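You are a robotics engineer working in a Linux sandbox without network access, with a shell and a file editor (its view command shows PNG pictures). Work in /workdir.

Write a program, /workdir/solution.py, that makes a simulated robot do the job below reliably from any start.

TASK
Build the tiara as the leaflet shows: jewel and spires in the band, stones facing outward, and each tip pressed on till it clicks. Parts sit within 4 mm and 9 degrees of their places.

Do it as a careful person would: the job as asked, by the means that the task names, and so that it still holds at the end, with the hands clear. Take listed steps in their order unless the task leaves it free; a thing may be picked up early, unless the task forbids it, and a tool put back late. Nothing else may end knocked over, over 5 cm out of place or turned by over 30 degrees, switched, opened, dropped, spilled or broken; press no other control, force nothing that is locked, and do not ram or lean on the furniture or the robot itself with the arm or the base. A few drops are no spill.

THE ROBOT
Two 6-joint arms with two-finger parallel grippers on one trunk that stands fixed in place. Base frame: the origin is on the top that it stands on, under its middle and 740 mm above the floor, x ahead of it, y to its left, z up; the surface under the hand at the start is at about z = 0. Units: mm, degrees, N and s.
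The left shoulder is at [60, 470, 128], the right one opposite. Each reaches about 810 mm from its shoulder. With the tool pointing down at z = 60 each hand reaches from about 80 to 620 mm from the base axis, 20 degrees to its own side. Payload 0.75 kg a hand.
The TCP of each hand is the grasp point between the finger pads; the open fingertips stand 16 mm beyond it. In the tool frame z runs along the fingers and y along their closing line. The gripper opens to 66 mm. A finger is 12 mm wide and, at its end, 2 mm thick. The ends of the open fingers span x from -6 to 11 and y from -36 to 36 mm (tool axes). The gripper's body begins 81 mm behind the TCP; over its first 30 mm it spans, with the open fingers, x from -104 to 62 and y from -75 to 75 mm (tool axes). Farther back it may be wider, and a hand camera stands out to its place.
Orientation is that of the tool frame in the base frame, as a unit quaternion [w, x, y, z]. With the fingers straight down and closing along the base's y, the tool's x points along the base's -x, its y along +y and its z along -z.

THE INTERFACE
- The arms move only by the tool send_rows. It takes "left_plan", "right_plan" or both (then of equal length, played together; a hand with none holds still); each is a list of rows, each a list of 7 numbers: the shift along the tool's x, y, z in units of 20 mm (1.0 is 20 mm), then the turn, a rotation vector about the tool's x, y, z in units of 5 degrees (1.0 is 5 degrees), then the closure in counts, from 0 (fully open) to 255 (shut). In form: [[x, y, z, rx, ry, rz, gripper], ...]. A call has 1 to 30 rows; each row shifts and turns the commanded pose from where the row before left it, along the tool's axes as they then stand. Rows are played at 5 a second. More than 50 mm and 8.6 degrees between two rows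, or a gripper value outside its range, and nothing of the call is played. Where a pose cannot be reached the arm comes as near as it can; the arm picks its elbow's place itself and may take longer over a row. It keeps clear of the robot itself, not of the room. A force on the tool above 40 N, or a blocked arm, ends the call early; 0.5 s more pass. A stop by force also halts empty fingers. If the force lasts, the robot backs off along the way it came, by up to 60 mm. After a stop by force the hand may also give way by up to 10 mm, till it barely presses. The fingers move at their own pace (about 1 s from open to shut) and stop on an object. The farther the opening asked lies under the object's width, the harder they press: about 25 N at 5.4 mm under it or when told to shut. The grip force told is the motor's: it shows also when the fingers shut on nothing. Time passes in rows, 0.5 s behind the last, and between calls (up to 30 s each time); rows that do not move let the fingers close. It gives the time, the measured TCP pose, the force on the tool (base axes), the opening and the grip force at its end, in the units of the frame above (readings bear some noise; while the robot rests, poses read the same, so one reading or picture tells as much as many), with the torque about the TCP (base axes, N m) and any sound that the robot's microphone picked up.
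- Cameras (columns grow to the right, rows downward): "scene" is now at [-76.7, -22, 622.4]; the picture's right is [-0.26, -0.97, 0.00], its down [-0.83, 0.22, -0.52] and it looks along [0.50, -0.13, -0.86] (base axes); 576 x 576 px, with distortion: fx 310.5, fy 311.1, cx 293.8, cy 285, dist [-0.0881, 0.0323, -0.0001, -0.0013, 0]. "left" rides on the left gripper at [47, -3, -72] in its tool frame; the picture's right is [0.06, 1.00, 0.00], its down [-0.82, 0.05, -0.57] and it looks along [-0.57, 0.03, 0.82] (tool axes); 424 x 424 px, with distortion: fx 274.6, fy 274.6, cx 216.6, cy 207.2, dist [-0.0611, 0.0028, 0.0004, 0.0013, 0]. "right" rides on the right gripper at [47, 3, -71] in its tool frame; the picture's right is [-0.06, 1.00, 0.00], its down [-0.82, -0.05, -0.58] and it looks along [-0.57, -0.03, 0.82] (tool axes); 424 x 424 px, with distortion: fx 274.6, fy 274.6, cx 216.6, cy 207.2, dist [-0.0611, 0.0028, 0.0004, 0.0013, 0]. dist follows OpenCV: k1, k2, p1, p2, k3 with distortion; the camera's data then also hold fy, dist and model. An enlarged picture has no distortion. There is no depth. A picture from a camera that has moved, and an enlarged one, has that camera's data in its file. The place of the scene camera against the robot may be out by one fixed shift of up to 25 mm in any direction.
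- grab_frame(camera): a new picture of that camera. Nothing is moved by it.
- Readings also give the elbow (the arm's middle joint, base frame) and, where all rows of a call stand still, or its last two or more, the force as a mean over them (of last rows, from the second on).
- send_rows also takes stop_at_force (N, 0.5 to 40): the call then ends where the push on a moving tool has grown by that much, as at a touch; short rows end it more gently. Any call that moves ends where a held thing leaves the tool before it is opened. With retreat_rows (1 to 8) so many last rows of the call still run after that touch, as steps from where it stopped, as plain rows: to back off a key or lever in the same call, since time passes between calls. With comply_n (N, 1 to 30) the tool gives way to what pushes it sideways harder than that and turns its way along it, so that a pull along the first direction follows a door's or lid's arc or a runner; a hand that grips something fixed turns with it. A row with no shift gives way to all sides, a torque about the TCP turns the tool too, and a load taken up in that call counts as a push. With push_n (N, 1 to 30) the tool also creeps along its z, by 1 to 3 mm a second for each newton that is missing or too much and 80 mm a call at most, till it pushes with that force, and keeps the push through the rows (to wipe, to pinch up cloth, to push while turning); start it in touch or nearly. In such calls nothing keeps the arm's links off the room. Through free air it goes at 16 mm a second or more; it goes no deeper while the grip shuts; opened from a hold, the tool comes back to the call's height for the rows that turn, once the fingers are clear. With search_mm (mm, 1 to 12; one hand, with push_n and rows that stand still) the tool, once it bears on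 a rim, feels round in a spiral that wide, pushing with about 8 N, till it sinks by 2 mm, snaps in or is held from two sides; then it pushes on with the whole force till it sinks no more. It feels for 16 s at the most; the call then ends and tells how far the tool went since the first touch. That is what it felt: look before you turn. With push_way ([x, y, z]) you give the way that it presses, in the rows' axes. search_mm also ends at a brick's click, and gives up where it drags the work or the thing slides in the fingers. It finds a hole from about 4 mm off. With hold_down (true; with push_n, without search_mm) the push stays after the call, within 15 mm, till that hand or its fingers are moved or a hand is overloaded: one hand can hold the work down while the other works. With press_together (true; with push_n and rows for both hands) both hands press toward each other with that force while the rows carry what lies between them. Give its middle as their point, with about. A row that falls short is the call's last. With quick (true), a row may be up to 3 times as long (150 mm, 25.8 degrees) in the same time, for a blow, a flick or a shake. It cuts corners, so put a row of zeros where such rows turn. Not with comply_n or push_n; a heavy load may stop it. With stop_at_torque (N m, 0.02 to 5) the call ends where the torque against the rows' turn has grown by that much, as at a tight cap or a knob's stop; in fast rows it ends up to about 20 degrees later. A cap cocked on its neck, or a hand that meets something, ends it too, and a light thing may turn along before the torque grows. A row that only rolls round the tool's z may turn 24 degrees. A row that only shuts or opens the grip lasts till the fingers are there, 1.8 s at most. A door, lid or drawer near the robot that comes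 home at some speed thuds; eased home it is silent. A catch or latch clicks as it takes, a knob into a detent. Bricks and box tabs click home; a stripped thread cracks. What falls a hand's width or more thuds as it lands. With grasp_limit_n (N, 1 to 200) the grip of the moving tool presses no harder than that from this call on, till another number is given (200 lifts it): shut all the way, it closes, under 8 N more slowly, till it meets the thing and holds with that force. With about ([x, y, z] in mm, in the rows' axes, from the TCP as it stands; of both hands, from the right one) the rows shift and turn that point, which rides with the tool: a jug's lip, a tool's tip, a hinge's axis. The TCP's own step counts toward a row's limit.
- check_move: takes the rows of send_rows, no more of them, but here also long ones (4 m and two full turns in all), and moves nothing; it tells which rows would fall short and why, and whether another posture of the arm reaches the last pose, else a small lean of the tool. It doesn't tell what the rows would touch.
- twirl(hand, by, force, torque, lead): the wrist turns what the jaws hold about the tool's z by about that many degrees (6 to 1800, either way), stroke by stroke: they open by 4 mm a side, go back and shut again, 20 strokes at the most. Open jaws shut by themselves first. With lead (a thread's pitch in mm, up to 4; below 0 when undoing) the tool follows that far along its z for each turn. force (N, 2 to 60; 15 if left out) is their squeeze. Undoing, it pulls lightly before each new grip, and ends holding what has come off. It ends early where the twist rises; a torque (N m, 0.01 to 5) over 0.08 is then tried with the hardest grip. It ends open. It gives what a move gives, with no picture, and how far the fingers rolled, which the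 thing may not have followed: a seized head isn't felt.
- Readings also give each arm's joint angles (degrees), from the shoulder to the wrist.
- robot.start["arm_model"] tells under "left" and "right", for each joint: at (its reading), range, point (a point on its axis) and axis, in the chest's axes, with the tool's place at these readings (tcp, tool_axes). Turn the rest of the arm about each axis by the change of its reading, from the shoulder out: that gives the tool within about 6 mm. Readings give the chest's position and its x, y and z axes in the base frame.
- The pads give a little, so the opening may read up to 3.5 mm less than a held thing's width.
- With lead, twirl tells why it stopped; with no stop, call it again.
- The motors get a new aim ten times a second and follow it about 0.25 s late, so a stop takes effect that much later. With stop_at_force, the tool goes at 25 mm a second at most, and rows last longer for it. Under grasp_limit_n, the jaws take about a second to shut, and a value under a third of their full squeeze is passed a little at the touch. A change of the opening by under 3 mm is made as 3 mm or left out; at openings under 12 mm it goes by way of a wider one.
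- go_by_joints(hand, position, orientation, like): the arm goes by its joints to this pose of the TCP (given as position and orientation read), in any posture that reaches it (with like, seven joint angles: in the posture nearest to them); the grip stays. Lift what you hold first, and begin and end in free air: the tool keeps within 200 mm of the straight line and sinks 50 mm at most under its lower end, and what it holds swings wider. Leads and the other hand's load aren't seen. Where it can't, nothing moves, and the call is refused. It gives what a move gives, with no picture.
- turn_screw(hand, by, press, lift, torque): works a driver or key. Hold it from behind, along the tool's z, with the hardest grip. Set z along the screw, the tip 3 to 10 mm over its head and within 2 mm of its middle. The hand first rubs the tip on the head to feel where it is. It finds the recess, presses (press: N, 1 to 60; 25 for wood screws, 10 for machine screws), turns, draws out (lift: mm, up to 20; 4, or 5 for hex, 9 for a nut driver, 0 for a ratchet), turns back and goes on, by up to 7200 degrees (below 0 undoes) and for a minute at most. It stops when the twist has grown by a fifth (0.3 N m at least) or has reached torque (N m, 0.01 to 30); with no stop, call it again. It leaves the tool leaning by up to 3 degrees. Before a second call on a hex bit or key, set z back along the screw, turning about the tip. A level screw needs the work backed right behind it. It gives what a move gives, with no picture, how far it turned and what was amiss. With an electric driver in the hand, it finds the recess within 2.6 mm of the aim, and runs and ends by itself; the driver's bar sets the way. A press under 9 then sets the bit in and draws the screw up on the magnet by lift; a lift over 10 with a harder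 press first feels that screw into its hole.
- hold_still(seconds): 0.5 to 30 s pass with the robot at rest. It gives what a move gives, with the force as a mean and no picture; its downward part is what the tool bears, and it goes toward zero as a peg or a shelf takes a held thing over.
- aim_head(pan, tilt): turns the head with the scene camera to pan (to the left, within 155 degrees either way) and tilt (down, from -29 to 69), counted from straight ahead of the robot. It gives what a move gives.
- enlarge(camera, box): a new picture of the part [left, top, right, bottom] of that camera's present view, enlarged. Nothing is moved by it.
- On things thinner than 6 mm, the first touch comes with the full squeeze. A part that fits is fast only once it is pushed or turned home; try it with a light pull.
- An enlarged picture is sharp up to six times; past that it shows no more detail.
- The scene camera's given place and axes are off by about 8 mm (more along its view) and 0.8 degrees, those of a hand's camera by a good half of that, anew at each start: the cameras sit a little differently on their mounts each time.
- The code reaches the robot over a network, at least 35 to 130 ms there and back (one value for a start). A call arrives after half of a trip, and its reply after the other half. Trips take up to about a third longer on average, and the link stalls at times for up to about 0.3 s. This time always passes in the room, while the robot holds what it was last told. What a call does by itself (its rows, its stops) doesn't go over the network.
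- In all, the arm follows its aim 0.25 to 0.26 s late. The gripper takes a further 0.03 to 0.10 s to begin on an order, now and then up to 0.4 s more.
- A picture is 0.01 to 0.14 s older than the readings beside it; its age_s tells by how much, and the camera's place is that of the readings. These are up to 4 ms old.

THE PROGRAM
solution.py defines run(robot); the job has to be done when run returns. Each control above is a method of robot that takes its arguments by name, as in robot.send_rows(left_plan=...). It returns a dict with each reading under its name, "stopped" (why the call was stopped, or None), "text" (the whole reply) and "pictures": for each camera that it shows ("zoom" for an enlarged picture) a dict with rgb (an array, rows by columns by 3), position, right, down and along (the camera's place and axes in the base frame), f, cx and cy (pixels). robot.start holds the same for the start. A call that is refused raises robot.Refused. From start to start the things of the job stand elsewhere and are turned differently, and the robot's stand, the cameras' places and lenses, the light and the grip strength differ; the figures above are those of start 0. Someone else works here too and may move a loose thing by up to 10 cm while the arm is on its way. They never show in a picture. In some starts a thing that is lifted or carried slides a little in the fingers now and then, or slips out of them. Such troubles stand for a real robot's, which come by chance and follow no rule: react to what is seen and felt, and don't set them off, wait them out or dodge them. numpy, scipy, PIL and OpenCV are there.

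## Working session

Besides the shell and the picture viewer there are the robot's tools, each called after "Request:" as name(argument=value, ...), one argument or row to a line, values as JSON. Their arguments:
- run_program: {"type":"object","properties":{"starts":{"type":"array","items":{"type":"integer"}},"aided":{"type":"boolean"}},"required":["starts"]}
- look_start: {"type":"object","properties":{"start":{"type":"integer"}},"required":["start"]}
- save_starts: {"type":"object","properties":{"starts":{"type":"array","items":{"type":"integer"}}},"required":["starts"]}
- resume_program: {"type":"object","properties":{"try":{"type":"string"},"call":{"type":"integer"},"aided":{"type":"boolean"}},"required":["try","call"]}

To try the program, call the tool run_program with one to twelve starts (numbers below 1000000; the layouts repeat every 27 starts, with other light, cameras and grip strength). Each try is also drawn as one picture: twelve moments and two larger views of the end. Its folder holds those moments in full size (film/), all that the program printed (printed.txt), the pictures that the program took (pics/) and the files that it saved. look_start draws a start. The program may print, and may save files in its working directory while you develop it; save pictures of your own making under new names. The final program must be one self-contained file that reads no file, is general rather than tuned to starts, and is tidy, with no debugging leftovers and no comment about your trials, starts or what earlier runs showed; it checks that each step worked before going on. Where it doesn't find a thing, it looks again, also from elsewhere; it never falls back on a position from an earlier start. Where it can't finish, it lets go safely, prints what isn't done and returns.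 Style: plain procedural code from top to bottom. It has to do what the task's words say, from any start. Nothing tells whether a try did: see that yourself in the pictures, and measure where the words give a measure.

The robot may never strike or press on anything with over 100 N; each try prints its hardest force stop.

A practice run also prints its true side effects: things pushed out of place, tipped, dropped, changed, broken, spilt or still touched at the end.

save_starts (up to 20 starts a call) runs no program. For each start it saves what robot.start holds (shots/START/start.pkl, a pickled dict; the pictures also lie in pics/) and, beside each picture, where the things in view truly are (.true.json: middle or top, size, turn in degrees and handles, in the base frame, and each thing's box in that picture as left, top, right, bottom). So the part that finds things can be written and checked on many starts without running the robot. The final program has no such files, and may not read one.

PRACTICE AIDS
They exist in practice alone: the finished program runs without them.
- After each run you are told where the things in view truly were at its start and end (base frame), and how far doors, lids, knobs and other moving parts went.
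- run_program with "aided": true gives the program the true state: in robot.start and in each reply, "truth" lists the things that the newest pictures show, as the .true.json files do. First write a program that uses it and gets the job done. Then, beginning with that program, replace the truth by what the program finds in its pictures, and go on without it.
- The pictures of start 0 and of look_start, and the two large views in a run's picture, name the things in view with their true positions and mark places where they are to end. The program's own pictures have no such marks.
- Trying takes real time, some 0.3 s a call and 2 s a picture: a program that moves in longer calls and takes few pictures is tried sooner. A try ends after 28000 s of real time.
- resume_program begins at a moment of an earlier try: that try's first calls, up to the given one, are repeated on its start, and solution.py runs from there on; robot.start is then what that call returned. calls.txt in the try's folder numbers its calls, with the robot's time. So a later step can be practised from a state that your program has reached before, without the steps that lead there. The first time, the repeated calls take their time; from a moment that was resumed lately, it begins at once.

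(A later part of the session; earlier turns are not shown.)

```bash
cd /workdir && cat src/50_room.py src/60_move.py
```

```text
# ---------------------------------------------------------------- the room, and keeping clear of it
LEAFLET_SLOPE = 0.5

def straight_edge(along, across):
    """The line across = a + b * along that most of the samples lie on, and those samples."""
    pairs = np.random.default_rng(0).integers(len(along), size=(200, 2)).T
    slopes = (across[pairs[0]] - across[pairs[1]]) / (along[pairs[0]] - along[pairs[1]] + 0.01)
    on_line = np.abs(across[pairs[0], None] + slopes[:, None] * (along - along[pairs[0], None]) - across) < 3
    on_line = on_line[np.argmax(on_line.sum(1) * (np.abs(slopes) < 0.25))]
    return np.polyfit(along[on_line], across[on_line], 1)[::-1], along[on_line]


def find_room(cell):
    """Finds the fixed things: the robot's feet, the leaflet behind and the wall on the right."""
    view = look(cell, None)
    blue = hue_maps(view)[0]
    far = cell.mats[BAND_MAT][0, 3] + 125
    paper, points = top_view(view, blue, 0, (far, far + 260), (-480, 200), 2)
    paper = paper > 0.22
    ahead = np.cumsum(paper, 0)
    foot = paper[:-20] & (ahead[20:] - ahead[:-20] > 16)
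    columns = foot.any(0)
    if columns.sum() < 80:
        return False
    (x, slope), ys = straight_edge(points[0, columns, 1], points[foot.argmax(0)[columns], 0, 0])
    leaflet = [(x + slope * y + back, y, z) for y in (ys.min() - 12, 900)
               for back, z in ((-4, 0), (LEAFLET_SLOPE * 300 - 4, 300), (200, 300), (200, 0))]
    plaster, points = top_view(view, blue, 0, (220, 520), (-760, -540), 2)
    plaster, points = plaster[:, ::-1] > 0.17, points[:, ::-1]
    beside = np.cumsum(plaster, 1)
    foot = plaster[:, :-12] & (beside[:, 12:] - beside[:, :-12] > 10)
    rows = foot.any(1)
    (y, slant), _ = straight_edge(points[rows, 0, 0], points[0, foot.argmax(1)[rows], 1]) if rows.sum() > 50 \
        else ((-760, 0), None)
    wall = [(x, y + slant * x + back, z) for x in (-400, 900) for back in (4, -300) for z in (0, 900)]
    note('room', 'leaflet x %.0f slope %.2f y %.0f..%.0f' % (x, slope, ys.min(), ys.max()), 'wall %.0f %.2f' % (y, slant))  #DBG
    feet = [carry(pose(arm.links[0][:3, 3] * [1, 1, 0]), lathed([(radius, 0), (radius, height)], 24))
            for arm in cell.arms for radius, height in ((119, 70), (60, 160))]
    pole = [lathed([(62, 0), (62, 30), (40, 60)], 8), lathed([(40, 0), (40, 700)], 8)]
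    other_kit = carry(cell.mats[SPIRE_MAT], box((-130, 330), (112, 500), (-8, 20)))
    cell.walls = [convex(corners) for corners in [leaflet, wall, other_kit, *feet, *pole]]
    return True


def lay_out_mats(cell):
    """Puts the mats, with their holders and pegs and what stands in them, where the filter has them."""
    mats = [carry(mat, box((-x - 4, x + 4), (-y - 4, y + 4), (-30, 0)))
            for mat, (x, y) in zip(cell.mats, MAT_HALF_SIZES)]
    cell.floors = [convex(corners) for corners in [box((-900, 900), (-900, 900), (-300, 0)), *mats]]
    places = [cell.mats[SPIRE_MAT] @ holder for holder in HOLDERS] + [cell.mats[TIP_MAT] @ peg for peg in PEGS]
    for fixture, place in zip(cell.fixtures, places):
        put(cell, fixture, place)


def put(cell, part, at):
    """Notes the part's new pose, and with it the poses of all that sits on the part."""
    for guest in cell.parts:
        if guest.host is part:
            put(cell, guest, at @ inverse(part.pose) @ guest.pose)
    part.pose = at


def ground(cell, points):
    """The height of the mat or the table under the points."""
    below = np.asarray(points) * [1, 1, 0] - 10 * Z
    return MAT_TOP * np.any([distance_to(mat, below) < 0 for mat in cell.floors[1:]], axis=0)


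def limbs(arm, q=None, opening=None):
    """The arm's moving parts, as things."""
    frames = chain(arm.bent_links, arm.q if q is None else q)
    q = arm.q if q is None else q
    jaws = [frames[-1] @ np.diag([1, side, 1, 1]) @ pose(Y * (arm.opening if opening is None else opening) / 2)
            for side in (1, -1)]
    return [thing('finger', jaw, form) for form in (FINGER_TIP, FINGER_ROOT) for jaw in jaws] + [
        thing('hand', frames[-1], HAND), thing('forearm', frames[2] @ pose(turn=Y * q[2]), FOREARM),
        thing('upper arm', frames[1] @ pose(turn=Y * q[1]), UPPER_ARM)]


def cloud_of(things):
    return np.vstack([np.zeros((0, 3))] + [carry(each.pose, each.shape.cloud) for each in things])


def with_guests(cell, part):
    return [part] + [each for guest in cell.parts if guest.host is part for each in with_guests(cell, guest)]


def others_than(cell, *parts):
    """All that stands about, but for these parts and what sits on them."""
    but = [id(each) for part in parts if part for each in with_guests(cell, part)]
    return [each for each in cell.fixtures + cell.parts if id(each) not in but]


def other_arm(cell, arm):
    return cell.left if arm is cell.right else cell.right


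def obstacles(cell, arm):
    """Points on all that stands about, and on the other arm."""
    return cloud_of(others_than(cell, arm.load) + limbs(other_arm(cell, arm)))


def distance_from(things, cloud, limit=25.0):
    """How near the points come to the things, up to the limit."""
    for each in things:
        local = carry(inverse(each.pose), cloud)
        local = local[(np.abs(local - each.shape.middle) < each.shape.half + max(limit, 0)).all(1)]
        if len(local):
            limit = min(limit, *(distance_to(solid, local).min() for solid in each.shape.solids))
    return limit


def clearance(cell, moving, cloud, limit=25.0):
    """How near the moving things come to the points or to the room, up to the limit."""
    points = cloud_of(moving)
    for solid in cell.floors + cell.walls:
        limit = min(limit, distance_to(solid, points).min())
    return distance_from(moving, cloud, limit) if limit > 0 else limit


def joint_room(arm, q):
    """How many degrees the joints are from their limits, from a stretched elbow and from a straight wrist."""
    return min(q[1] + 95, 68 - q[1], (q[2] - 24) * 1.5, 168 - q[2], 170 - abs(q[3]), q[4] - 16, 122 - q[4],
               171 - abs(q[5]))


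# ---------------------------------------------------------------- moving

RAISES = [(0, 0), (-7, -9), (-16, 0), (0, -20), (-24, -24)]
ROOM = 14.0
JOINT_LEVERS = np.array([9, 9, 7, 4, 4, 2])


def moving_things(cell, arm, q, opening=None):
    things = limbs(arm, q, opening)
    if arm.load:
        change = things[4].pose @ arm.hold @ inverse(arm.load.pose)
        things += [thing(part.name, change @ part.pose) for part in with_guests(cell, arm.load)]
    return things


def feasible(cell, arm, target, cloud, opening=None, margin=10.0):
    """Joint readings for this pose of the tool, if it is in easy reach and clear by the margin."""
    q = nominal_joints(arm, target)
    if q is None or joint_room(arm, q) < 0:
        return None
    q = joints_for(arm, target, q)
    if q is None or clearance(cell, moving_things(cell, arm, q, opening), cloud, margin) < margin:
        return None
    return q


def way_is_free(cell, arm, start, end, cloud, margin):
    """Whether the straight way in joint space keeps clear by the margin."""
    shares = np.linspace(0, 1, int(np.abs(end - start) @ JOINT_LEVERS / 22) + 3)[1:-1]
    return all(clearance(cell, moving_things(cell, arm, start + share * (end - start)), cloud, margin) >= margin
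               for share in sorted(shares, key=lambda share: share * len(shares) * 0.618 % 1))


def way_up(cell, arm, q, cloud):
    """Joint readings straight up from q till the arm is well clear, and the room that it has there."""
    path, room = [], []
    while q is not None and len(path) < 8 and max(room, default=0) < ROOM:
        path.append(q)
        room.append(clearance(cell, moving_things(cell, arm, q), cloud, ROOM))
        q = joints_for(arm, shifted(tool_of(arm, q), Z * 15), q)
        q = q if q is not None and joint_room(arm, q) > -8 else None
    return path[:np.argmax(room) + 1], max(room)


def route(cell, arm, start, goal, cloud, margin):
    """Joint readings that lead from start to goal, raising the arm on the way as far as need be."""
    if way_is_free(cell, arm, start, goal, cloud, margin):
        return [goal]
    lifted = [joints_for(arm, shifted(tool_of(arm, q), Z * rise), q) for q in (start, goal) for rise in (0, 35, 75, 125)]
    vias = [q + [0, shoulder, elbow, 0, 0, 0] for q in lifted if q is not None for shoulder, elbow in RAISES]
    nodes = [start, goal] + [q for q in vias if joint_room(arm, q) > -8
                             and clearance(cell, moving_things(cell, arm, q), cloud, ROOM) >= ROOM]
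    lengths = np.abs(np.array(nodes)[:, None] - nodes) @ JOINT_LEVERS + 40
    checked = set()
    while True:
        following = dijkstra(lengths, indices=1, return_predecessors=True)[1]
        if following[0] < 0:
            raise Trouble('no free way for the %s arm' % arm.name)
        path = [0]
        while path[-1] != 1:
            i, j = path[-1], following[path[-1]]
            if (i, j) not in checked and not way_is_free(cell, arm, nodes[i], nodes[j], cloud, margin):
                lengths[i, j] = lengths[j, i] = 0
                break
            checked.add((i, j))
            path.append(j)
        else:
            return [nodes[i] for i in path[1:]]


def travel(cell, arm, target, opening=None):
    """Takes the tool straight up till it is clear, over by a free way, and straight down to the target."""
    goal = joints_for(arm, target)
    if goal is None:
        raise Trouble('the %s arm is at the end of its reach' % arm.name)
    align_aim(cell, arm)
    cloud = obstacles(cell, arm)
    up, room_here = way_up(cell, arm, arm.q, cloud)
    if opening is not None and abs(opening - arm.opening) > 3:
        if len(up) > 1:
            follow(cell, arm, up[1:], 8)
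        set_grip(cell, arm, opening)
        up, room_here = way_up(cell, arm, arm.q, cloud)
    down, room_there = way_up(cell, arm, goal, cloud)
    over = route(cell, arm, up[-1], down[-1], cloud, min(room_here, room_there) - 3)
    follow(cell, arm, up[1:] + over + down[-2::-1], [8] * len(up[1:]) + [32] * len(over) + [8] * len(down[1:]))


def glide(cell, arm, target, stride=5.0, free=True, push=0.0):
    """Takes the tool along a straight line to the target."""
    path, here, q = [], tool_of(arm), arm.q
    gap = gap_between(here, target)
    for share in np.linspace(0, 1, int(np.abs(gap).max() / 15) + 2)[1:]:
        q = joints_for(arm, nudged(here, gap * share), q)
        if q is None:
            raise Trouble('the %s arm is at the end of its reach' % arm.name)
        path.append(q)
    follow(cell, arm, path, stride, free=free, push=push)


def home_in(cell, arm, target, point, tolerance, tries=6):
    """Corrects the tool's pose till this point of it is within the tolerance. Gives the error that is left."""
    for attempt in range(tries + 1):
        miss = carry(target, point) - carry(tool_of(arm), point)
        if np.linalg.norm(miss) < tolerance * (1 + attempt / 8) or attempt == tries:
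            note('home_in', attempt, miss)  #DBG
            return miss
        glide(cell, arm, target)


def set_grip(cell, arm, opening):
    play(cell, arm, [arm.aim], opening)


def facing(arm, point, azimuth, lean, distance, above=0.2):
    """The tool's pose from which its camera sees the point at this distance, this far above the picture's middle."""
    tool = tool_pose((0, 0, 0), azimuth, lean)
    return shifted(tool, point - carry(tool @ arm.mount, unit([0, -above, 1]) * distance))


def park(cell, arm):
    """Takes the arm out of the way, to where its camera watches the band."""
    band = cell.mats[BAND_MAT][:3, 3]
    cloud = obstacles(cell, arm)
    for x, z, lean in ((330, 190, 20), (350, 190, 8), (350, 230, 0), (310, 260, 0)):
        position = np.array([x, 340 if arm is cell.left else -440, z])
        target = tool_pose(position, azimuth_of(position - band), lean)
        q = feasible(cell, arm, target, cloud, FULL_OPENING)
        if q is not None:
            if np.abs(q - arm.q).max() > 2:
                travel(cell, arm, target, FULL_OPENING)
                calibrate(cell, look(cell, arm, band, 330))
            return
    raise Trouble('no place to park the %s arm' % arm.name)


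def look_from_all(cell, point, span):
    """Enlarged pictures of the point from every camera that faces it."""
    views = []
    for arm in (*cell.arms, None):
        p = carry(inverse(camera_pose(cell, arm)), point)
        if np.abs(p[:2]).max() < 0.72 * p[2] or arm is None:
            views.append(look(cell, arm, point, span))
    return views
```

```bash
cd /workdir && cat src/55_find.py
```

```text
# ---------------------------------------------------------------- finding the loose parts

HEAD = 9.0
RING = np.array([heading(azimuth)[:2] for azimuth in range(0, 360, 20)])
RESTS = [(0, 0)] + [(90, azimuth) for azimuth in range(0, 360, 30)] + [(149, azimuth) for azimuth in range(0, 360, 60)]


def scenery(cell):
    return cell.parts + cell.fixtures


def lowest(part, at=None):
    return carry(part.pose if at is None else at, part.shape.points)[:, 2].min()


def at_rest(cell, name, spot, tilt, azimuth):
    """A tip that rests with its head over the spot, tilted toward the azimuth."""
    tip = thing(name, pose(spot, Z * azimuth) @ pose(turn=Y * tilt) @ pose(-Z * HEAD))
    tip.pose = shifted(tip.pose, Z * (ground(cell, spot) - lowest(tip)))
    return tip


def table_spots(cell, middle, span, grain):
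    """A grid of places round the middle at which the head of a loose tip could be."""
    steps = np.arange(-span / 2, span / 2, grain)
    spots = (middle + steps[:, None, None] * X + steps[:, None] * Y).reshape(-1, 3)
    spots[:, 2] = ground(cell, spots) + 8
    return spots[np.all([distance_to(wall, spots) > -4 for wall in cell.walls], axis=0)]


def tip_likeness(view, spots, known):
    """For each spot: how much this view shows a crystal there, and a pearl. Not a number where it can't tell."""
    likeness = np.full((len(spots), 2), np.nan)
    pixels = project(view, spots)
    radii = 7.3 * view.f / np.linalg.norm(spots - view.pose[:3, 3], axis=1)[:, None]
    seen = np.flatnonzero(in_picture(view, pixels, radii * 1.2))
    seen = seen[~hidden(spots[seen] + 7 * rays(view, pixels[seen]), view.pose[:3, 3], view.limbs + known, 1.0)]
    likeness[seen] = 0
    if len(seen):
        radius = np.median(radii[seen])
        shades = colours(view)
        inside = sample(cv2.GaussianBlur(shades, (0, 0), radius / 2.6), pixels[seen])
        likely, inside = seen[inside.max(1) > 0.5], inside[inside.max(1) > 0.5]
        middles, spokes = pixels[likely, None], radii[likely, None] * RING
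        outside = sample(shades, middles + 1.5 * spokes).mean(1)
        edges = edge_peaks(view, (middles + spokes).reshape(-1, 2), np.tile(RING, (len(likely), 1)),
                           int(radius * 0.16) + 1)[0]
        roundness = edges.max(1).reshape(-1, len(RING)).mean(1)
        likeness[likely, 0] = inside[:, 0] - outside[:, 0]
        likeness[likely, 1] = (inside[:, 1] - 2 * inside[:, 0]) * roundness * (1 - 0.3 * outside[:, 1])
    return likeness


def spot_tips(views, spots, known):
    """The tips that these views show beside the known things, the clearest first, as (likeness, name, spot)."""
    likeness = np.array([tip_likeness(view, spots, known) for view in views])
    likeness = np.nansum(likeness, 0) / np.maximum(np.isfinite(likeness).sum(0), 1)
    found = []
    while likeness.max() > 0.35:
        best, kind = np.unravel_index(likeness.argmax(), likeness.shape)
        found.append((likeness.max(), TIPS[kind], spots[best]))
        likeness[np.linalg.norm(spots[:, :2] - spots[best, :2], axis=1) < 12.5] = 0
    return found


def fit_resting_tip(cell, views, name, spot, known):
    """Tries the ways in which a tip can rest at the spot. Gives the best one, and how well it fits."""
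    trials = []
    for tilt, azimuth in RESTS:
        tip = at_rest(cell, name, spot, tilt, azimuth)
        spread = freedom(np.eye(4), (1.3, 1.3, 0.5), (1, 1, 14 * (tilt > 0)), tip.pose[:3, 2] * HEAD)
        tip.score = fit(views, tip, known, spread, 0.25)
        trials.append(tip)
    trials.sort(key=lambda tip: -tip.support)
    if hasattr(trials[0], 'last_fit'): DBG.fits.append(trials[0].last_fit)  #DBG
    note('rests', len(DBG.fits) - 1, name, [(int(np.arccos(t.pose[2, 2]) / RAD), int(azimuth_of(t.pose[:3, 2])), int(t.support), round(float(t.score), 2)) for t in trials[:5]])  #DBG
    return trials[0]


def refit(cell, views, part, spread, slack, least):
    """Fits the part anew, and with it all that sits on it, unless the fit is poorer than least. Tells which."""
    trial = thing(part.name, part.pose)
    part.score = fit(views, trial, [each for each in scenery(cell) if each is not part], spread, slack)
    if part.score >= least:
        put(cell, part, trial.pose)
    return part.score >= least


def likely_places(cell, views, known, height, grain, kernels, count):
    """The spots and azimuths at which the table, seen from above, looks most like a piece of jewellery.

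    There is a kernel for each of some even azimuths: the cells that the piece covers, and cells beside it.
    """
    shade, seen = 0, 0
    for view in views:
        colour, points = top_view(view, colours(view).sum(2), height, (0, 600), (-640, 280), grain)
        inside = in_picture(view, project(view, points), 1)
        inside[inside] = ~hidden(points[inside], view.pose[:3, 3], known + view.limbs, 1.5)
        shade, seen = shade + colour * inside, seen + inside
    for wall in cell.walls:
        seen[distance_to(wall, points) < 0] = 0
    shade = np.where(seen > 0, shade / np.maximum(seen, 1), 0.15).astype(np.float32)
    scores = np.array([cv2.filter2D(shade, -1, covered / covered.sum() - beside / beside.sum())
                       for covered, beside in kernels])
    places = []
    for _ in range(count):
        turn, *where = np.unravel_index(scores.argmax(), scores.shape)
        spot = points[tuple(where)]
        places.append((spot * [1, 1, 0], 360 * turn / len(kernels)))
        note('likely %.2f' % scores.max(), *places[-1])  #DBG
        scores[:, np.linalg.norm(points - spot, axis=2) < 16] = -1
    return places


def find_band(cell, views):
    """Looks for the band where it was, else all over the table by its pale ring. Tells whether it was found."""
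    band, best = cell.band, (0.28, None)
    if not band.missing:
        spread = freedom(band.pose, (2, 2, 0.3), (0.2, 0.2, 2))
        if refit(cell, look_from_all(cell, band.pose[:3, 3] + 15 * Z, 230), band, spread, 0.3, 0.27):
            best = (band.score + 0.02, band.pose)
    if best[0] < 0.36:
        x, y = np.mgrid[-33:34, -33:34] * 3.0
        off_ring, kernels = np.abs(np.hypot(x, y) - 73.5), []
        for azimuth in range(0, 360, 10):
            angle = np.abs(wrap(np.arctan2(y, x) / RAD - azimuth))
            kernels.append(((off_ring < np.where(angle < 93, 5, 3)) & (angle < 146),
                            (off_ring > 11) & (off_ring < 18) | (off_ring < 5) & (angle > 152)))
        (middle, turn), before = likely_places(cell, views, [], 18, 3, kernels, 1)[0], band.pose
        views = look_from_all(cell, middle + 15 * Z, 230)
        for azimuth in turn + np.array([0, -11, 11, -22, 22]):
            feet = ground(cell, carry(pose(middle, Z * azimuth), band.shape.cloud))
            put(cell, band, pose(middle + Z * feet.max() * (1 if feet.mean() > 6 else 0.8), Z * azimuth))
            tilt = 0.3 if np.ptp(feet) == 0 else 3
            for share in (1, 0.3):
                refit(cell, views, band, freedom(band.pose, (3, 3, tilt / 2), (tilt, tilt, 4)) * share, 0.3, 0)
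            best = max(best, (band.score, band.pose), key=lambda trial: trial[0])
        put(cell, band, before if best[1] is None else best[1])
    band.missing = best[1] is None
    return not band.missing


def flat_parts(cell):
    return [part for part in cell.parts if part.name in FLATS]


def free_holders(cell):
    return [each for each in cell.fixtures if each.name == 'holder'
            and not any(part.host is each and not part.missing for part in cell.parts)]


def look_at_part(cell, part):
    return look_from_all(cell, carry(part.pose, part.shape.middle), max(HEIGHTS[part.name] + 20, 64))


def leeway(part, shift, rise=0.2):
    """The ways in which a part that stands in a slot or on a pin may be off."""
    return freedom(part.pose, (shift, shift, rise), (1.5, 1.5, 1.5), part.pose[:3, 2] * 7)


def turn_to_stones(cell, views, part):
    """Turns the noted pose of a spire round if the pictures show its stones on the other face."""
    vote = 0
    for view in views:
        eye = view.pose[:3, 3]
        squareness = unit(eye - carry(part.pose, part.shape.middle)) @ part.pose[:3, 0]
        heights = np.linspace(18, HEIGHTS[part.name] - 10, 16)[:, None]
        points = carry(part.pose, heights * Z + 3 * np.sign(squareness) * X)
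        pixels = project(view, points)
        seen = in_picture(view, pixels) & ~hidden(points, eye, others_than(cell, part) + view.limbs, 1)
        if abs(squareness) > 0.3:
            vote += squareness * (sample(colours(view)[..., 0], pixels) - 0.22) @ seen
    note('stones %.1f' % vote)  #DBG
    if vote < 0:
        part.pose = part.pose @ pose(turn=Z * 180)


def find_standing(cell, parts, seats):
    """Looks for these flat parts at these seats, each given as (host, pose), and notes those that it finds."""
    scores, trials = np.zeros((len(parts), len(seats))), {}
    known = others_than(cell, *parts)
    for k, (_, at) in enumerate(seats):
        views = look_from_all(cell, carry(at, Z * 42), 115)
        for name in {part.name for part in parts}:
            trial = trials[name, k] = thing(name, at)
            trial.views = views
            scores[[part.name == name for part in parts], k] = fit(views, trial, known, leeway(trial, 1.3), 0.25)
    for index, k in zip(*linear_sum_assignment(-scores)):
        note('STANDING', parts[index].name, k, '%.2f' % scores[index, k], np.sort(scores[:, k])[-4:])  #DBG
        if scores[index, k] > 0.33:
            part, trial = parts[index], trials[parts[index].name, k]
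            put(cell, part, trial.pose)
            part.host, part.socket, part.missing = seats[k][0], None, False
            turn_to_stones(cell, trial.views, part)


def lying(cell, name, spot, azimuth, stones_up):
    """A flat part that lies with its middle over the spot and its top toward the azimuth."""
    part = thing(name, pose(spot, Z * azimuth) @ pose(turn=Y * 90) @ pose(-Z * HEIGHTS[name] / 2, Z * 180 * stones_up))
    part.pose = shifted(part.pose, Z * (ground(cell, spot) - lowest(part)))
    return part


def lying_leeway(part, shift):
    return freedom(part.pose, (shift * 0.7, shift, shift), np.array([1.5, 2.5, 4]) * shift,
                   part.pose[:3, 2] * HEIGHTS[part.name] / 2)


def find_lying(cell, views, part):
    """Looks all over the table for a flat part that has fallen, and notes where it lies."""
    x, y = np.mgrid[-28:29, -28:29] * 2.0
    known, kernels, best = others_than(cell, part), [], None
    for azimuth in range(0, 360, 8):
        cells = carry(pose(Z * HEIGHTS[part.name] / 2, X * azimuth), np.dstack([0 * x, -y, x]))
        distance = np.min([distance_to(solid, cells * [1, -1, 1]) for solid in part.shape.solids], axis=0)
        kernels.append((distance < 0, (distance > 3) & (distance < 8)))
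    for spot, azimuth in likely_places(cell, views, known, 7, 2, kernels, 7):
        close = look_from_all(cell, spot + 7 * Z, HEIGHTS[part.name] + 45)
        close += [view for view in views if view.arm and in_picture(view, project(view, spot), 60)][-2:]
        for turn, stones_up in ((0, False), (180, False), (0, True), (180, True)):
            trial = lying(cell, part.name, spot, azimuth + turn, stones_up)
            for shift in (3, 1):
                trial.score = fit(close, trial, known, lying_leeway(trial, shift), 0.3)
            if trial.score > (best.score if best else 0.34):
                best, best.views = trial, close
    if best:
        put(cell, part, best.pose)
        part.host, part.socket, part.missing = None, None, False
        turn_to_stones(cell, best.views, part)
        note('LYING', part.name, '%.2f' % best.score, carry(part.pose, part.shape.middle), part.pose[:3, 2], part.pose[2, 0])  #DBG


def find_flat_parts(cell, views):
    """Checks that the jewel and the spires stand where they were noted, and looks for those that don't."""
    for part in flat_parts(cell):
        part.missing = part.host is None or not refit(cell, look_at_part(cell, part), part, leeway(part, 1.3, 0.6), 0.3, 0.27)
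    missing = [part for part in flat_parts(cell) if part.missing]
    if missing:
        find_standing(cell, missing, [(each, each.pose @ pose(Z * HOLDER_SEAT)) for each in free_holders(cell)])
    for name, socket in INSERTIONS:
        parts = [part for part in missing if part.missing and part.name == name and part.socket in (None, socket)]
        if parts and not built_in(cell, name, socket):
            find_standing(cell, parts[:1], [(cell.band, seat_in(cell, socket))])
    for part in missing:
        if part.missing:
            find_lying(cell, views, part)
    for part in flat_parts(cell):
        if part.host is cell.band and not part.missing:
            part.socket = next((socket for name, socket in INSERTIONS
                                if name == part.name and is_near(part.pose, seat_in(cell, socket), 3.5, 8)), None)


def head_of(tip):
    return carry(tip.pose, Z * HEAD)


def loose_tips(cell):
    return [part for part in cell.parts if part.name in TIPS and part.host is None]


def lack_of(cell, name):
    """How many tips of this kind have not been found."""
    return sum(wanted == name for wanted, _ in PRESSINGS) - sum(part.name == name for part in cell.parts)


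def find_tips(cell, views):
    """Looks all over the table for as many tips of each kind as are still to go on."""
    cell.parts = [part for part in cell.parts if part.name not in TIPS or part.host is not None]
    known = scenery(cell)
    found = spot_tips(views, table_spots(cell, np.array([290, -190, 0]), 900, 1.5), known)
    found = [(likeness * 0.7 ** sum(np.linalg.norm(spot - dud) < 9 for dud in cell.duds), name, spot)
             for likeness, name, spot in found]
    for likeness, name, spot in sorted(found, key=lambda tip: -tip[0]):
        if likeness > 0.45 and lack_of(cell, name):
            near = [view for view in views if in_picture(view, project(view, spot), 30)]
            cell.parts.append(fit_resting_tip(cell, near[:2] + near[2:][-1:], name, spot, known))
            note('tip %.2f' % likeness, spot)  #DBG


def find_tip_again(cell, tip):
    """Takes a close look at a tip and at its neighbours. Tells whether it is still about where it was."""
    views = look_from_all(cell, head_of(tip), 80)
    tips = loose_tips(cell)
    known = others_than(cell, *tips)
    here = False
    for likeness, name, spot in spot_tips(views, table_spots(cell, head_of(tip), 56, 1.0), known):
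        same = min(tips, key=lambda each: np.linalg.norm(head_of(each) - spot) + 99 * (each.name != name), default=None)
        note('again %.2f' % likeness, name, spot, same and head_of(same))  #DBG
        if same and same.name == name and np.linalg.norm(head_of(same) - spot) < 24:
            seen = fit_resting_tip(cell, views, name, spot, others_than(cell, same))
            if seen.score > 0.25:
                same.pose, here = seen.pose, here or same is tip
                tips = [each for each in tips if each is not same]
    if not here:
        cell.duds.append(head_of(tip))
    return here


def find_again(cell, part, point):
    """Takes a close look at a part, round this point. Tells whether it is still about where it was."""
    if part is cell.band:
        spread = freedom(part.pose, (1, 1, 0.4), (0.4, 0.4, 0.8))
        return refit(cell, look_from_all(cell, point, 110), part, spread, 0.3, 0.3)
    if part.name in TIPS and part.host is None:
        return find_tip_again(cell, part)
    views = look_at_part(cell, part)
    if part.host is None:
        here = all(refit(cell, views, part, lying_leeway(part, shift), 0.25, 0.33) for shift in (1.8, 0.7))
        turn_to_stones(cell, views, part)
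        return here
    if not any(refit(cell, views, part, leeway(part, shift), 0.25, least) for shift, least in ((2, 0.42), (4.5, 0.33))):
        return False
    if part.host.name == 'holder':
        seen = part.pose
        cell.state[3 * SPIRE_MAT:][:2] += 0.7 * (carry(seen, Z * 7) - part.host.pose[:3, 3])[:2]
        use_state(cell, cell.state)
        lay_out_mats(cell)
        part.pose = seen
    return True
```

```bash
cd /workdir && cat src/65_plan.py src/70_setup.py
```

```text
# ---------------------------------------------------------------- choosing grasps
# A grasp is the tool's pose in the part's frame, with the opening on the way in, a merit of its own
# and how much deeper the fingers may sink if the table lets them.
# Ease tells how well a pose of the tool suits fine work: it runs up to EASY, and below zero it won't do.

EASY = 5.0
BAND_ROOM = 112.0
PAD = np.array([3.55, 0, 12.7])
SPINS = [pose(turn=Z * angle) for angle in range(0, 360, 15)]


def grasp_at(point, azimuth, lean, opening, merit, touch=PAD, sink=0.0):
    return Record(tool=tool_pose(point, azimuth, lean) @ pose(-touch), opening=opening, merit=merit, sink=sink)


def edge_grasps(part):
    """Grasps by the edges for a flat part that lies: the fingers' lower corners go down beside it."""
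    up, blade = np.sign(part.pose[2, 0]), HEIGHTS[part.name] - PIN - 13.8
    stations = [(26, 24.8, 0)] if part.name == 'front jewel' else \
        [(13.8 + 0.39 * blade, 21, 0), (13.8 + 0.7 * blade, 16, -0.8)]
    return [grasp_at((up * (5 * abs(np.cos(slant * RAD)) - 1), 0, z - 3.5 * np.sin(2 * slant * RAD)),
                     90 - 90 * up * side, side * slant, width + room, merit + room / 8 + min(slant, 180 - slant) / 40,
                     FINGER_END, 2.0)
            for z, width, merit in stations + [(6, 9.2, -1.5)] for side in (1, -1) for room in (10, 6)
            for slant in (35, 45, 55, 62, 75, 90, 110, 130)]


def grasps_for(part):
    if part.name == 'band':
        walls = [(22 * k, 72, 5, -abs(abs(k) - 2) / 8) for k in (-4, -3, -2, -1, 1, 2, 3, 4)] + \
            [(azimuth, 73.5, 3.5, -2) for azimuth in (-111, 111)]
        return [grasp_at(radius * heading(azimuth) + z * Z, azimuth + side, lean, opening,
                         merit + opening / 20 - abs(lean) / 30, FINGER_END)
                for azimuth, radius, z, merit in walls for side in (90, -90) for lean in (0, 20, -20, 35, -35)
                for opening in (26, 17)]
    if part.name in TIPS:
        return [grasp_at(Z * HEAD, azimuth, sign * lean, opening, sign * 0.3 + opening / 6 - abs(lean - 20) / 60)
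                for azimuth, sign in ((0, 1), (180, -1)) for opening in (24, 19)
                for lean in (0, 15, 25, 35, 45, 52, 60, 75, 90, 105, 120, 135, 150)]
    if abs(part.pose[2, 2]) < 0.8:
        return edge_grasps(part)
    middle, opening = ((2.5, 0, 27), 22) if part.name == 'front jewel' else (Z * (HEIGHTS[part.name] - 16), 16)
    return [grasp_at(middle, side, lean, opening, -abs(lean - 20) / 25)
            for side in (90, -90) for lean in (-35, -20, 0, 15, 25, 35, 45, 55)]


def tight_grasps():
    """Grasps for a tip that is hemmed in: by the very ends of the fingers, off its middle, or by its two ends."""
    across = [grasp_at((0, aside, HEAD + along), azimuth, sign * lean, 20, 0.6 * depth - abs(along) / 6 - abs(aside) / 4,
                       FINGER_END - Z * depth)
              for azimuth, sign in ((0, 1), (180, -1)) for lean in (0, 30, 60, 75, 90, 105, 120, 150)
              for depth in (0.3, 1.6) for aside in (0, -2, 2) for along in (0, -4.5, 4.5)]
    ends = [Record(tool=pose(Z * (8.3 + aside), X * side) @ pose(Z * depth - FINGER_END),
                   opening=opening, merit=0.6 * depth - 1.5 + opening / 20, sink=0.0)
            for side in (90, -90) for depth in (1.2, 2.8) for opening in (28, 22) for aside in (0, -1, 1)]
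    return across + ends


def alike_poses(part, at):
    """The poses in which the part looks as it does in this one."""
    if part.name not in TIPS:
        return [at]
    level = frame(at[:3, 3], Z + X / 100, at[:3, 2]) if abs(at[2, 2]) < 0.98 else frame(at[:3, 3], X, at[:3, 2])
    return [level @ spin for spin in SPINS]


def reach_ease(arm, target):
    """The ease of the joints at this pose of the tool and a little above it."""
    if target[2, 2] > -0.45 or abs(target[2, 1]) > 0.52:
        return -1.0
    ease = EASY - 6 * max(abs(target[2, 1]) - 0.05, 0) - 5 * max(target[2, 2] + 0.9, 0)
    for rise in (0, 30):
        q = nominal_joints(arm, shifted(target, Z * rise))
        if q is None:
            return -1.0
        ease = min(ease, (joint_room(arm, q) - 2) / 3, (q[2] - 22) / 10, (q[4] - 12) / 7)
    return ease


def best_pose(cell, arm, places, grasp, cloud, least):
    """Of these poses of the part, the one where the grasp is easiest, as (ease, pose), if that is over least."""
    best = (least, None)
    for ease, k in sorted(((reach_ease(arm, at @ grasp.tool), k) for k, at in enumerate(places)), reverse=True):
        if ease <= best[0] + 0.2 * (best[1] is not None):
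            break
        q = joints_for(arm, places[k] @ grasp.tool)
        if q is not None:
            body = limbs(arm, q, grasp.opening)
            ease = min(ease, 2 * clearance(cell, body[:2], cloud, 2) + 1.5)
            if ease > best[0]:
                ease = min(ease, (clearance(cell, body[2:], cloud, 16) - 4) / 2)
            if ease > best[0]:
                best = (ease, places[k])
    return best


def plan_move(cell, part, goals, least=0.3, grasps=None):
    """The best way for an arm to take the part to one of the goals, or None. After setbacks it varies its choice."""
    best = None
    starts = alike_poses(part, part.pose)
    goals = [at for goal in goals for at in alike_poses(part, goal)]
    cloud = cloud_of(others_than(cell, part))
    around = np.vstack([cloud, cloud_of(with_guests(cell, part)[1:])])
    grasps = grasps or grasps_for(part)
    for arm in cell.arms[::-1]:
        whims = np.random.default_rng([cell.setbacks, len(arm.name)]).normal(size=len(grasps))
        merits = [grasp.merit for grasp in grasps] + whims * 0.6 * np.clip(cell.setbacks - 1, 0, 2)
        for k in np.argsort(-merits):
            need = max(least, best.worth - merits[k] + 0.05) if best else least
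            if need >= EASY:
                break
            at_start, start = best_pose(cell, arm, starts, grasps[k], around, need)
            at_goal, goal = (0, None) if start is None else best_pose(cell, arm, goals, grasps[k], cloud, need)
            if goal is not None:
                ease = min(at_start, at_goal)
                best = Record(part=part, arm=arm, grasp=grasps[k], start=start, goal=goal, ease=ease,
                              worth=ease + merits[k])
    return best


def loose(cell, name):
    return [part for part in cell.parts if part.name == name and part.socket is None and not part.missing]


def built_in(cell, name, socket):
    return next((part for part in cell.parts if part.name == name and part.socket == socket and not part.missing), None)


def seat_in(cell, socket):
    return cell.band.pose @ SOCKETS[socket] @ pose(Z * SEAT)


def seat_on(spire):
    return spire.pose @ pose(Z * (HEIGHTS[spire.name] - PIN))


def worth(plan):
    return plan.worth if plan else -9.0


def plan_insertion(cell, name, socket):
    """Plans for the part that suits this socket best, with an eye to its twin and the opposite socket."""
    parts = loose(cell, name)
    plans = [plan_move(cell, part, [seat_in(cell, socket)]) for part in parts]
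    if len(parts) == 2 and all(plans):
        twins = [worth(plan_move(cell, part, [seat_in(cell, -socket)])) for part in parts[::-1]]
        return plans[np.argmax(np.minimum([plan.worth for plan in plans], twins))]
    return max(plans, key=worth, default=None)


def ease_of_building(cell, at):
    """How easily the jewel and the spires that are still loose could be put in, with the band at this pose."""
    copies = {id(part): Record(**vars(part)) for part in cell.parts
              if part.name not in TIPS or part.host is not None}
    for part in copies.values():
        part.host = copies.get(id(part.host), part.host)
    trial = Record(**vars(cell) | {'parts': list(copies.values()), 'band': copies[id(cell.band)]})
    put(trial, trial.band, at)
    eases = [EASY]
    for name, socket in INSERTIONS:
        if not built_in(trial, name, socket):
            plan = plan_insertion(trial, name, socket)
            eases.append(plan.ease if plan else -1)
            if plan:
                plan.part.pose, plan.part.socket = plan.goal, socket
    return min(eases) + np.mean(eases) / 2


def free_spots(cell, part, middle, span):
    """A few level places near the middle where the part can be put down with room around it."""
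    radius = HEIGHTS[part.name] / 2 + 8
    spots = table_spots(cell, middle, span, 10)
    rims = np.array([spots + radius * heading(azimuth) for azimuth in range(0, 360, 45)])
    spots = spots[(np.ptp(ground(cell, rims), axis=0) == 0)
                  & np.all([distance_to(wall, rims).min(0) > 15 for wall in cell.walls], axis=0)
                  & (np.linalg.norm(spots - cell.site[:3, 3], axis=1) > BAND_ROOM + radius)]
    room = cKDTree(cloud_of(others_than(cell, part))[:, :2]).query(spots[:, :2])[0]
    merits = np.minimum(room, radius + 16) - 0.08 * np.linalg.norm(spots - middle, axis=1) - 99 * (room < radius)
    chosen = []
    for spot in spots[np.argsort(-merits)]:
        if len(chosen) < 3 and all(np.linalg.norm(spot - other) > 2 * radius for other in chosen):
            chosen.append(spot)
    return chosen


def plan_standing_up(cell, part):
    """Plans to put a flat part that lies into a free holder."""
    seats = [holder.pose @ pose(Z * HOLDER_SEAT, Z * turn) for holder in free_holders(cell) for turn in (0, 180)]
    return plan_move(cell, part, seats, 0.3 if part.laid_out else 1.2)


def plan_laying_flat(cell, part):
    """Plans to put a flat part down so that it can be stood up from there."""
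    now, handy = part.pose, []
    rests = [lying(cell, part.name, spot, azimuth, now[2, 0] > 0).pose
             for spot in free_spots(cell, part, cell.mats[SPIRE_MAT][:3, 3] * [0.8, 1, 0] - 60 * Y, 620)
             for azimuth in range(0, 360, 40)]
    for part.pose in rests:
        plan = plan_standing_up(cell, part)
        if plan and plan.ease > 1.8:
            handy.append(part.pose)
    part.pose = now
    return plan_move(cell, part, handy, 1.0) or plan_move(cell, part, handy + rests, 0.05)


def plan_laying_out(cell, tip):
    """Plans to put a tip down where it is easy to take, if possible so that it can go on a spire from there."""
    spots = free_spots(cell, tip, cell.right.links[0][:3, 3] * [1, 1, 0] + 300 * heading(27), 340)
    tilt = np.arccos(np.clip(tip.pose[2, 2], -1, 1)) / RAD
    cloud, slanted = cloud_of(others_than(cell, tip)), grasp_at(Z * HEAD, 0, 45, 24, 0)
    if tilt < 45:
        handy = [at_rest(cell, tip.name, spot, 0, 0).pose for spot in spots]
    else:
        flat = [at_rest(cell, tip.name, spot, 90, azimuth).pose for spot in spots for azimuth in range(0, 360, 30)]
        handy = [at for at in flat if best_pose(cell, cell.right, alike_poses(tip, at), slanted, cloud, 2.5)[0] > 2.5]
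    anyhow = [at_rest(cell, tip.name, spot, tilt, azimuth).pose
              for spot in spots[:1] + free_spots(cell, tip, 230 * X, 300)[:1] for azimuth in range(0, 360, 60)]
    return (plan_move(cell, tip, handy, 1.5) or plan_move(cell, tip, handy[:4] + anyhow[:6], 1.5)
            or plan_move(cell, tip, handy[:2] + anyhow, 0.05, grasps_for(tip) + tight_grasps()))


# ---------------------------------------------------------------- getting ready

# Views of the mats for each arm: mat, point on it, the tool's azimuth and lean.
SURVEY = {
    'right': [(BAND_MAT, (-40, -90), 180, 0), (BAND_MAT, (-60, 80), 150, -15), (TIP_MAT, (-70, 20), 90, -10),
              (BAND_MAT, (0, -90), -20, -20), (BAND_MAT, (-70, -60), -60, 10), (SPIRE_MAT, (-20, -70), -90, 25),
              (BAND_MAT, (-60, 20), -120, 20)],
    'left': [(SPIRE_MAT, (-40, -70), 180, 0), (SPIRE_MAT, (-60, -20), -150, -15), (SPIRE_MAT, (-70, 60), -90, -10),
             (SPIRE_MAT, (0, 0), 20, -20), (SPIRE_MAT, (-70, -60), 60, 10), (BAND_MAT, (-20, 60), 90, 25),
             (SPIRE_MAT, (-60, 40), 120, 20)]}


def calibrate_fingers(cell, arm):
    """Updates the filter with where the arm's camera sees its open fingers. Tells whether it saw them well."""
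    tool = tool_of(arm)
    corners = np.vstack(FINGER_SECTIONS[:2]) + Y * arm.opening / 2
    fingers = thing('fingers', tool, shape([corners, corners * [1, -1, 1]]))
    views = [look(cell, arm, carry(tool, (0, side * (arm.opening / 2 + 3), 8)), 36) for side in (1, -1)]
    for view in views:
        view.limbs = []
    if fit(views, fingers, [], freedom(tool, (1, 1, 1), (0.2, 0.2, 0.3)), 0.02) < 0.5:
        return False
    miss = carry(inverse(tool) @ fingers.pose, FINGER_END) - FINGER_END
    seen = carry(inverse(arm.mount), FINGER_END)
    rates = np.zeros((3, len(cell.state)))
    rates[:, ERRORS_AT[arm.name]][:, -6:] = -arm.mount[:3, :3] @ np.hstack([np.eye(3), np.cross(np.eye(3), seen).T * RAD])
    gain = cell.covariance @ rates.T @ np.linalg.inv(rates @ cell.covariance @ rates.T + np.eye(3) * 0.12 ** 2)
    cell.covariance = cell.covariance - gain @ rates @ cell.covariance
    use_state(cell, cell.state + gain @ miss)
    return True


def survey(cell, arm):
    """Calibrates an arm and its camera from several views of the mats."""
    good, fingers_seen = 0, False
    for mat, (x, y), azimuth, lean in SURVEY[arm.name]:
        for aside in (0, -40, 40, -80, 80):
            target = facing(arm, carry(cell.mats[mat], (x, y + aside, 0)), azimuth, lean, 270)
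            target[2, 3], target[0, 3] = max(target[2, 3], 160), min(target[0, 3], 330)
            if feasible(cell, arm, target, obstacles(cell, arm), margin=20) is not None:
                travel(cell, arm, target)
                good += calibrate(cell, look(cell, arm))
                fingers_seen = fingers_seen or good >= 4 and calibrate_fingers(cell, arm)
                break
    park(cell, arm)
    if good < 3 or not (fingers_seen or calibrate_fingers(cell, arm)):
        raise Trouble('the %s arm could not be calibrated' % arm.name)


def find_workplace(cell):
    """Finds the mats and the room with the scene camera, turning the head if need be."""
    for aim in (None, (-22, 58), (-12, 52), (-30, 64)):
        if aim:
            cell.robot.aim_head(pan=aim[0], tilt=aim[1])
            cell.scene_given = picture_pose(cell.robot.grab_frame(camera='scene')['pictures']['scene'])
        start_filter(cell)
        if find_mats(cell):
            for mat in range(3):
                calibrate(cell, look(cell, None, cell.mats[mat][:3, 3], 330))
            if find_room(cell):
                return
    raise Trouble('the mats and the leaflet were not found')


def get_ready(cell):
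    """Clears the scene camera's view, finds the mats and the room, and calibrates all three cameras."""
    for arm, y in ((cell.left, 400), (cell.right, -410)):
        path = [arm.q - [0, 7, 0, 0, 0, 0], joints_for(arm, tool_pose((310, y, 240), 180))]
        follow(cell, arm, path, 32, FULL_OPENING, free=False)
    find_workplace(cell)
    cell.fixtures = [thing('holder', np.eye(4)) for _ in HOLDERS] + [thing('peg', np.eye(4)) for _ in PEGS]
    for arm in cell.arms:
        lay_out_mats(cell)
        cell.parts = [thing(SPIRES[0], holder.pose) for holder in free_holders(cell)]      # stand-ins, to keep clear of
        survey(cell, arm)
        find_room(cell)
    cell.band = thing('band', NOWHERE)
    cell.band.missing = True
    cell.parts = [cell.band] + [thing(name, NOWHERE) for name, _ in INSERTIONS]
```

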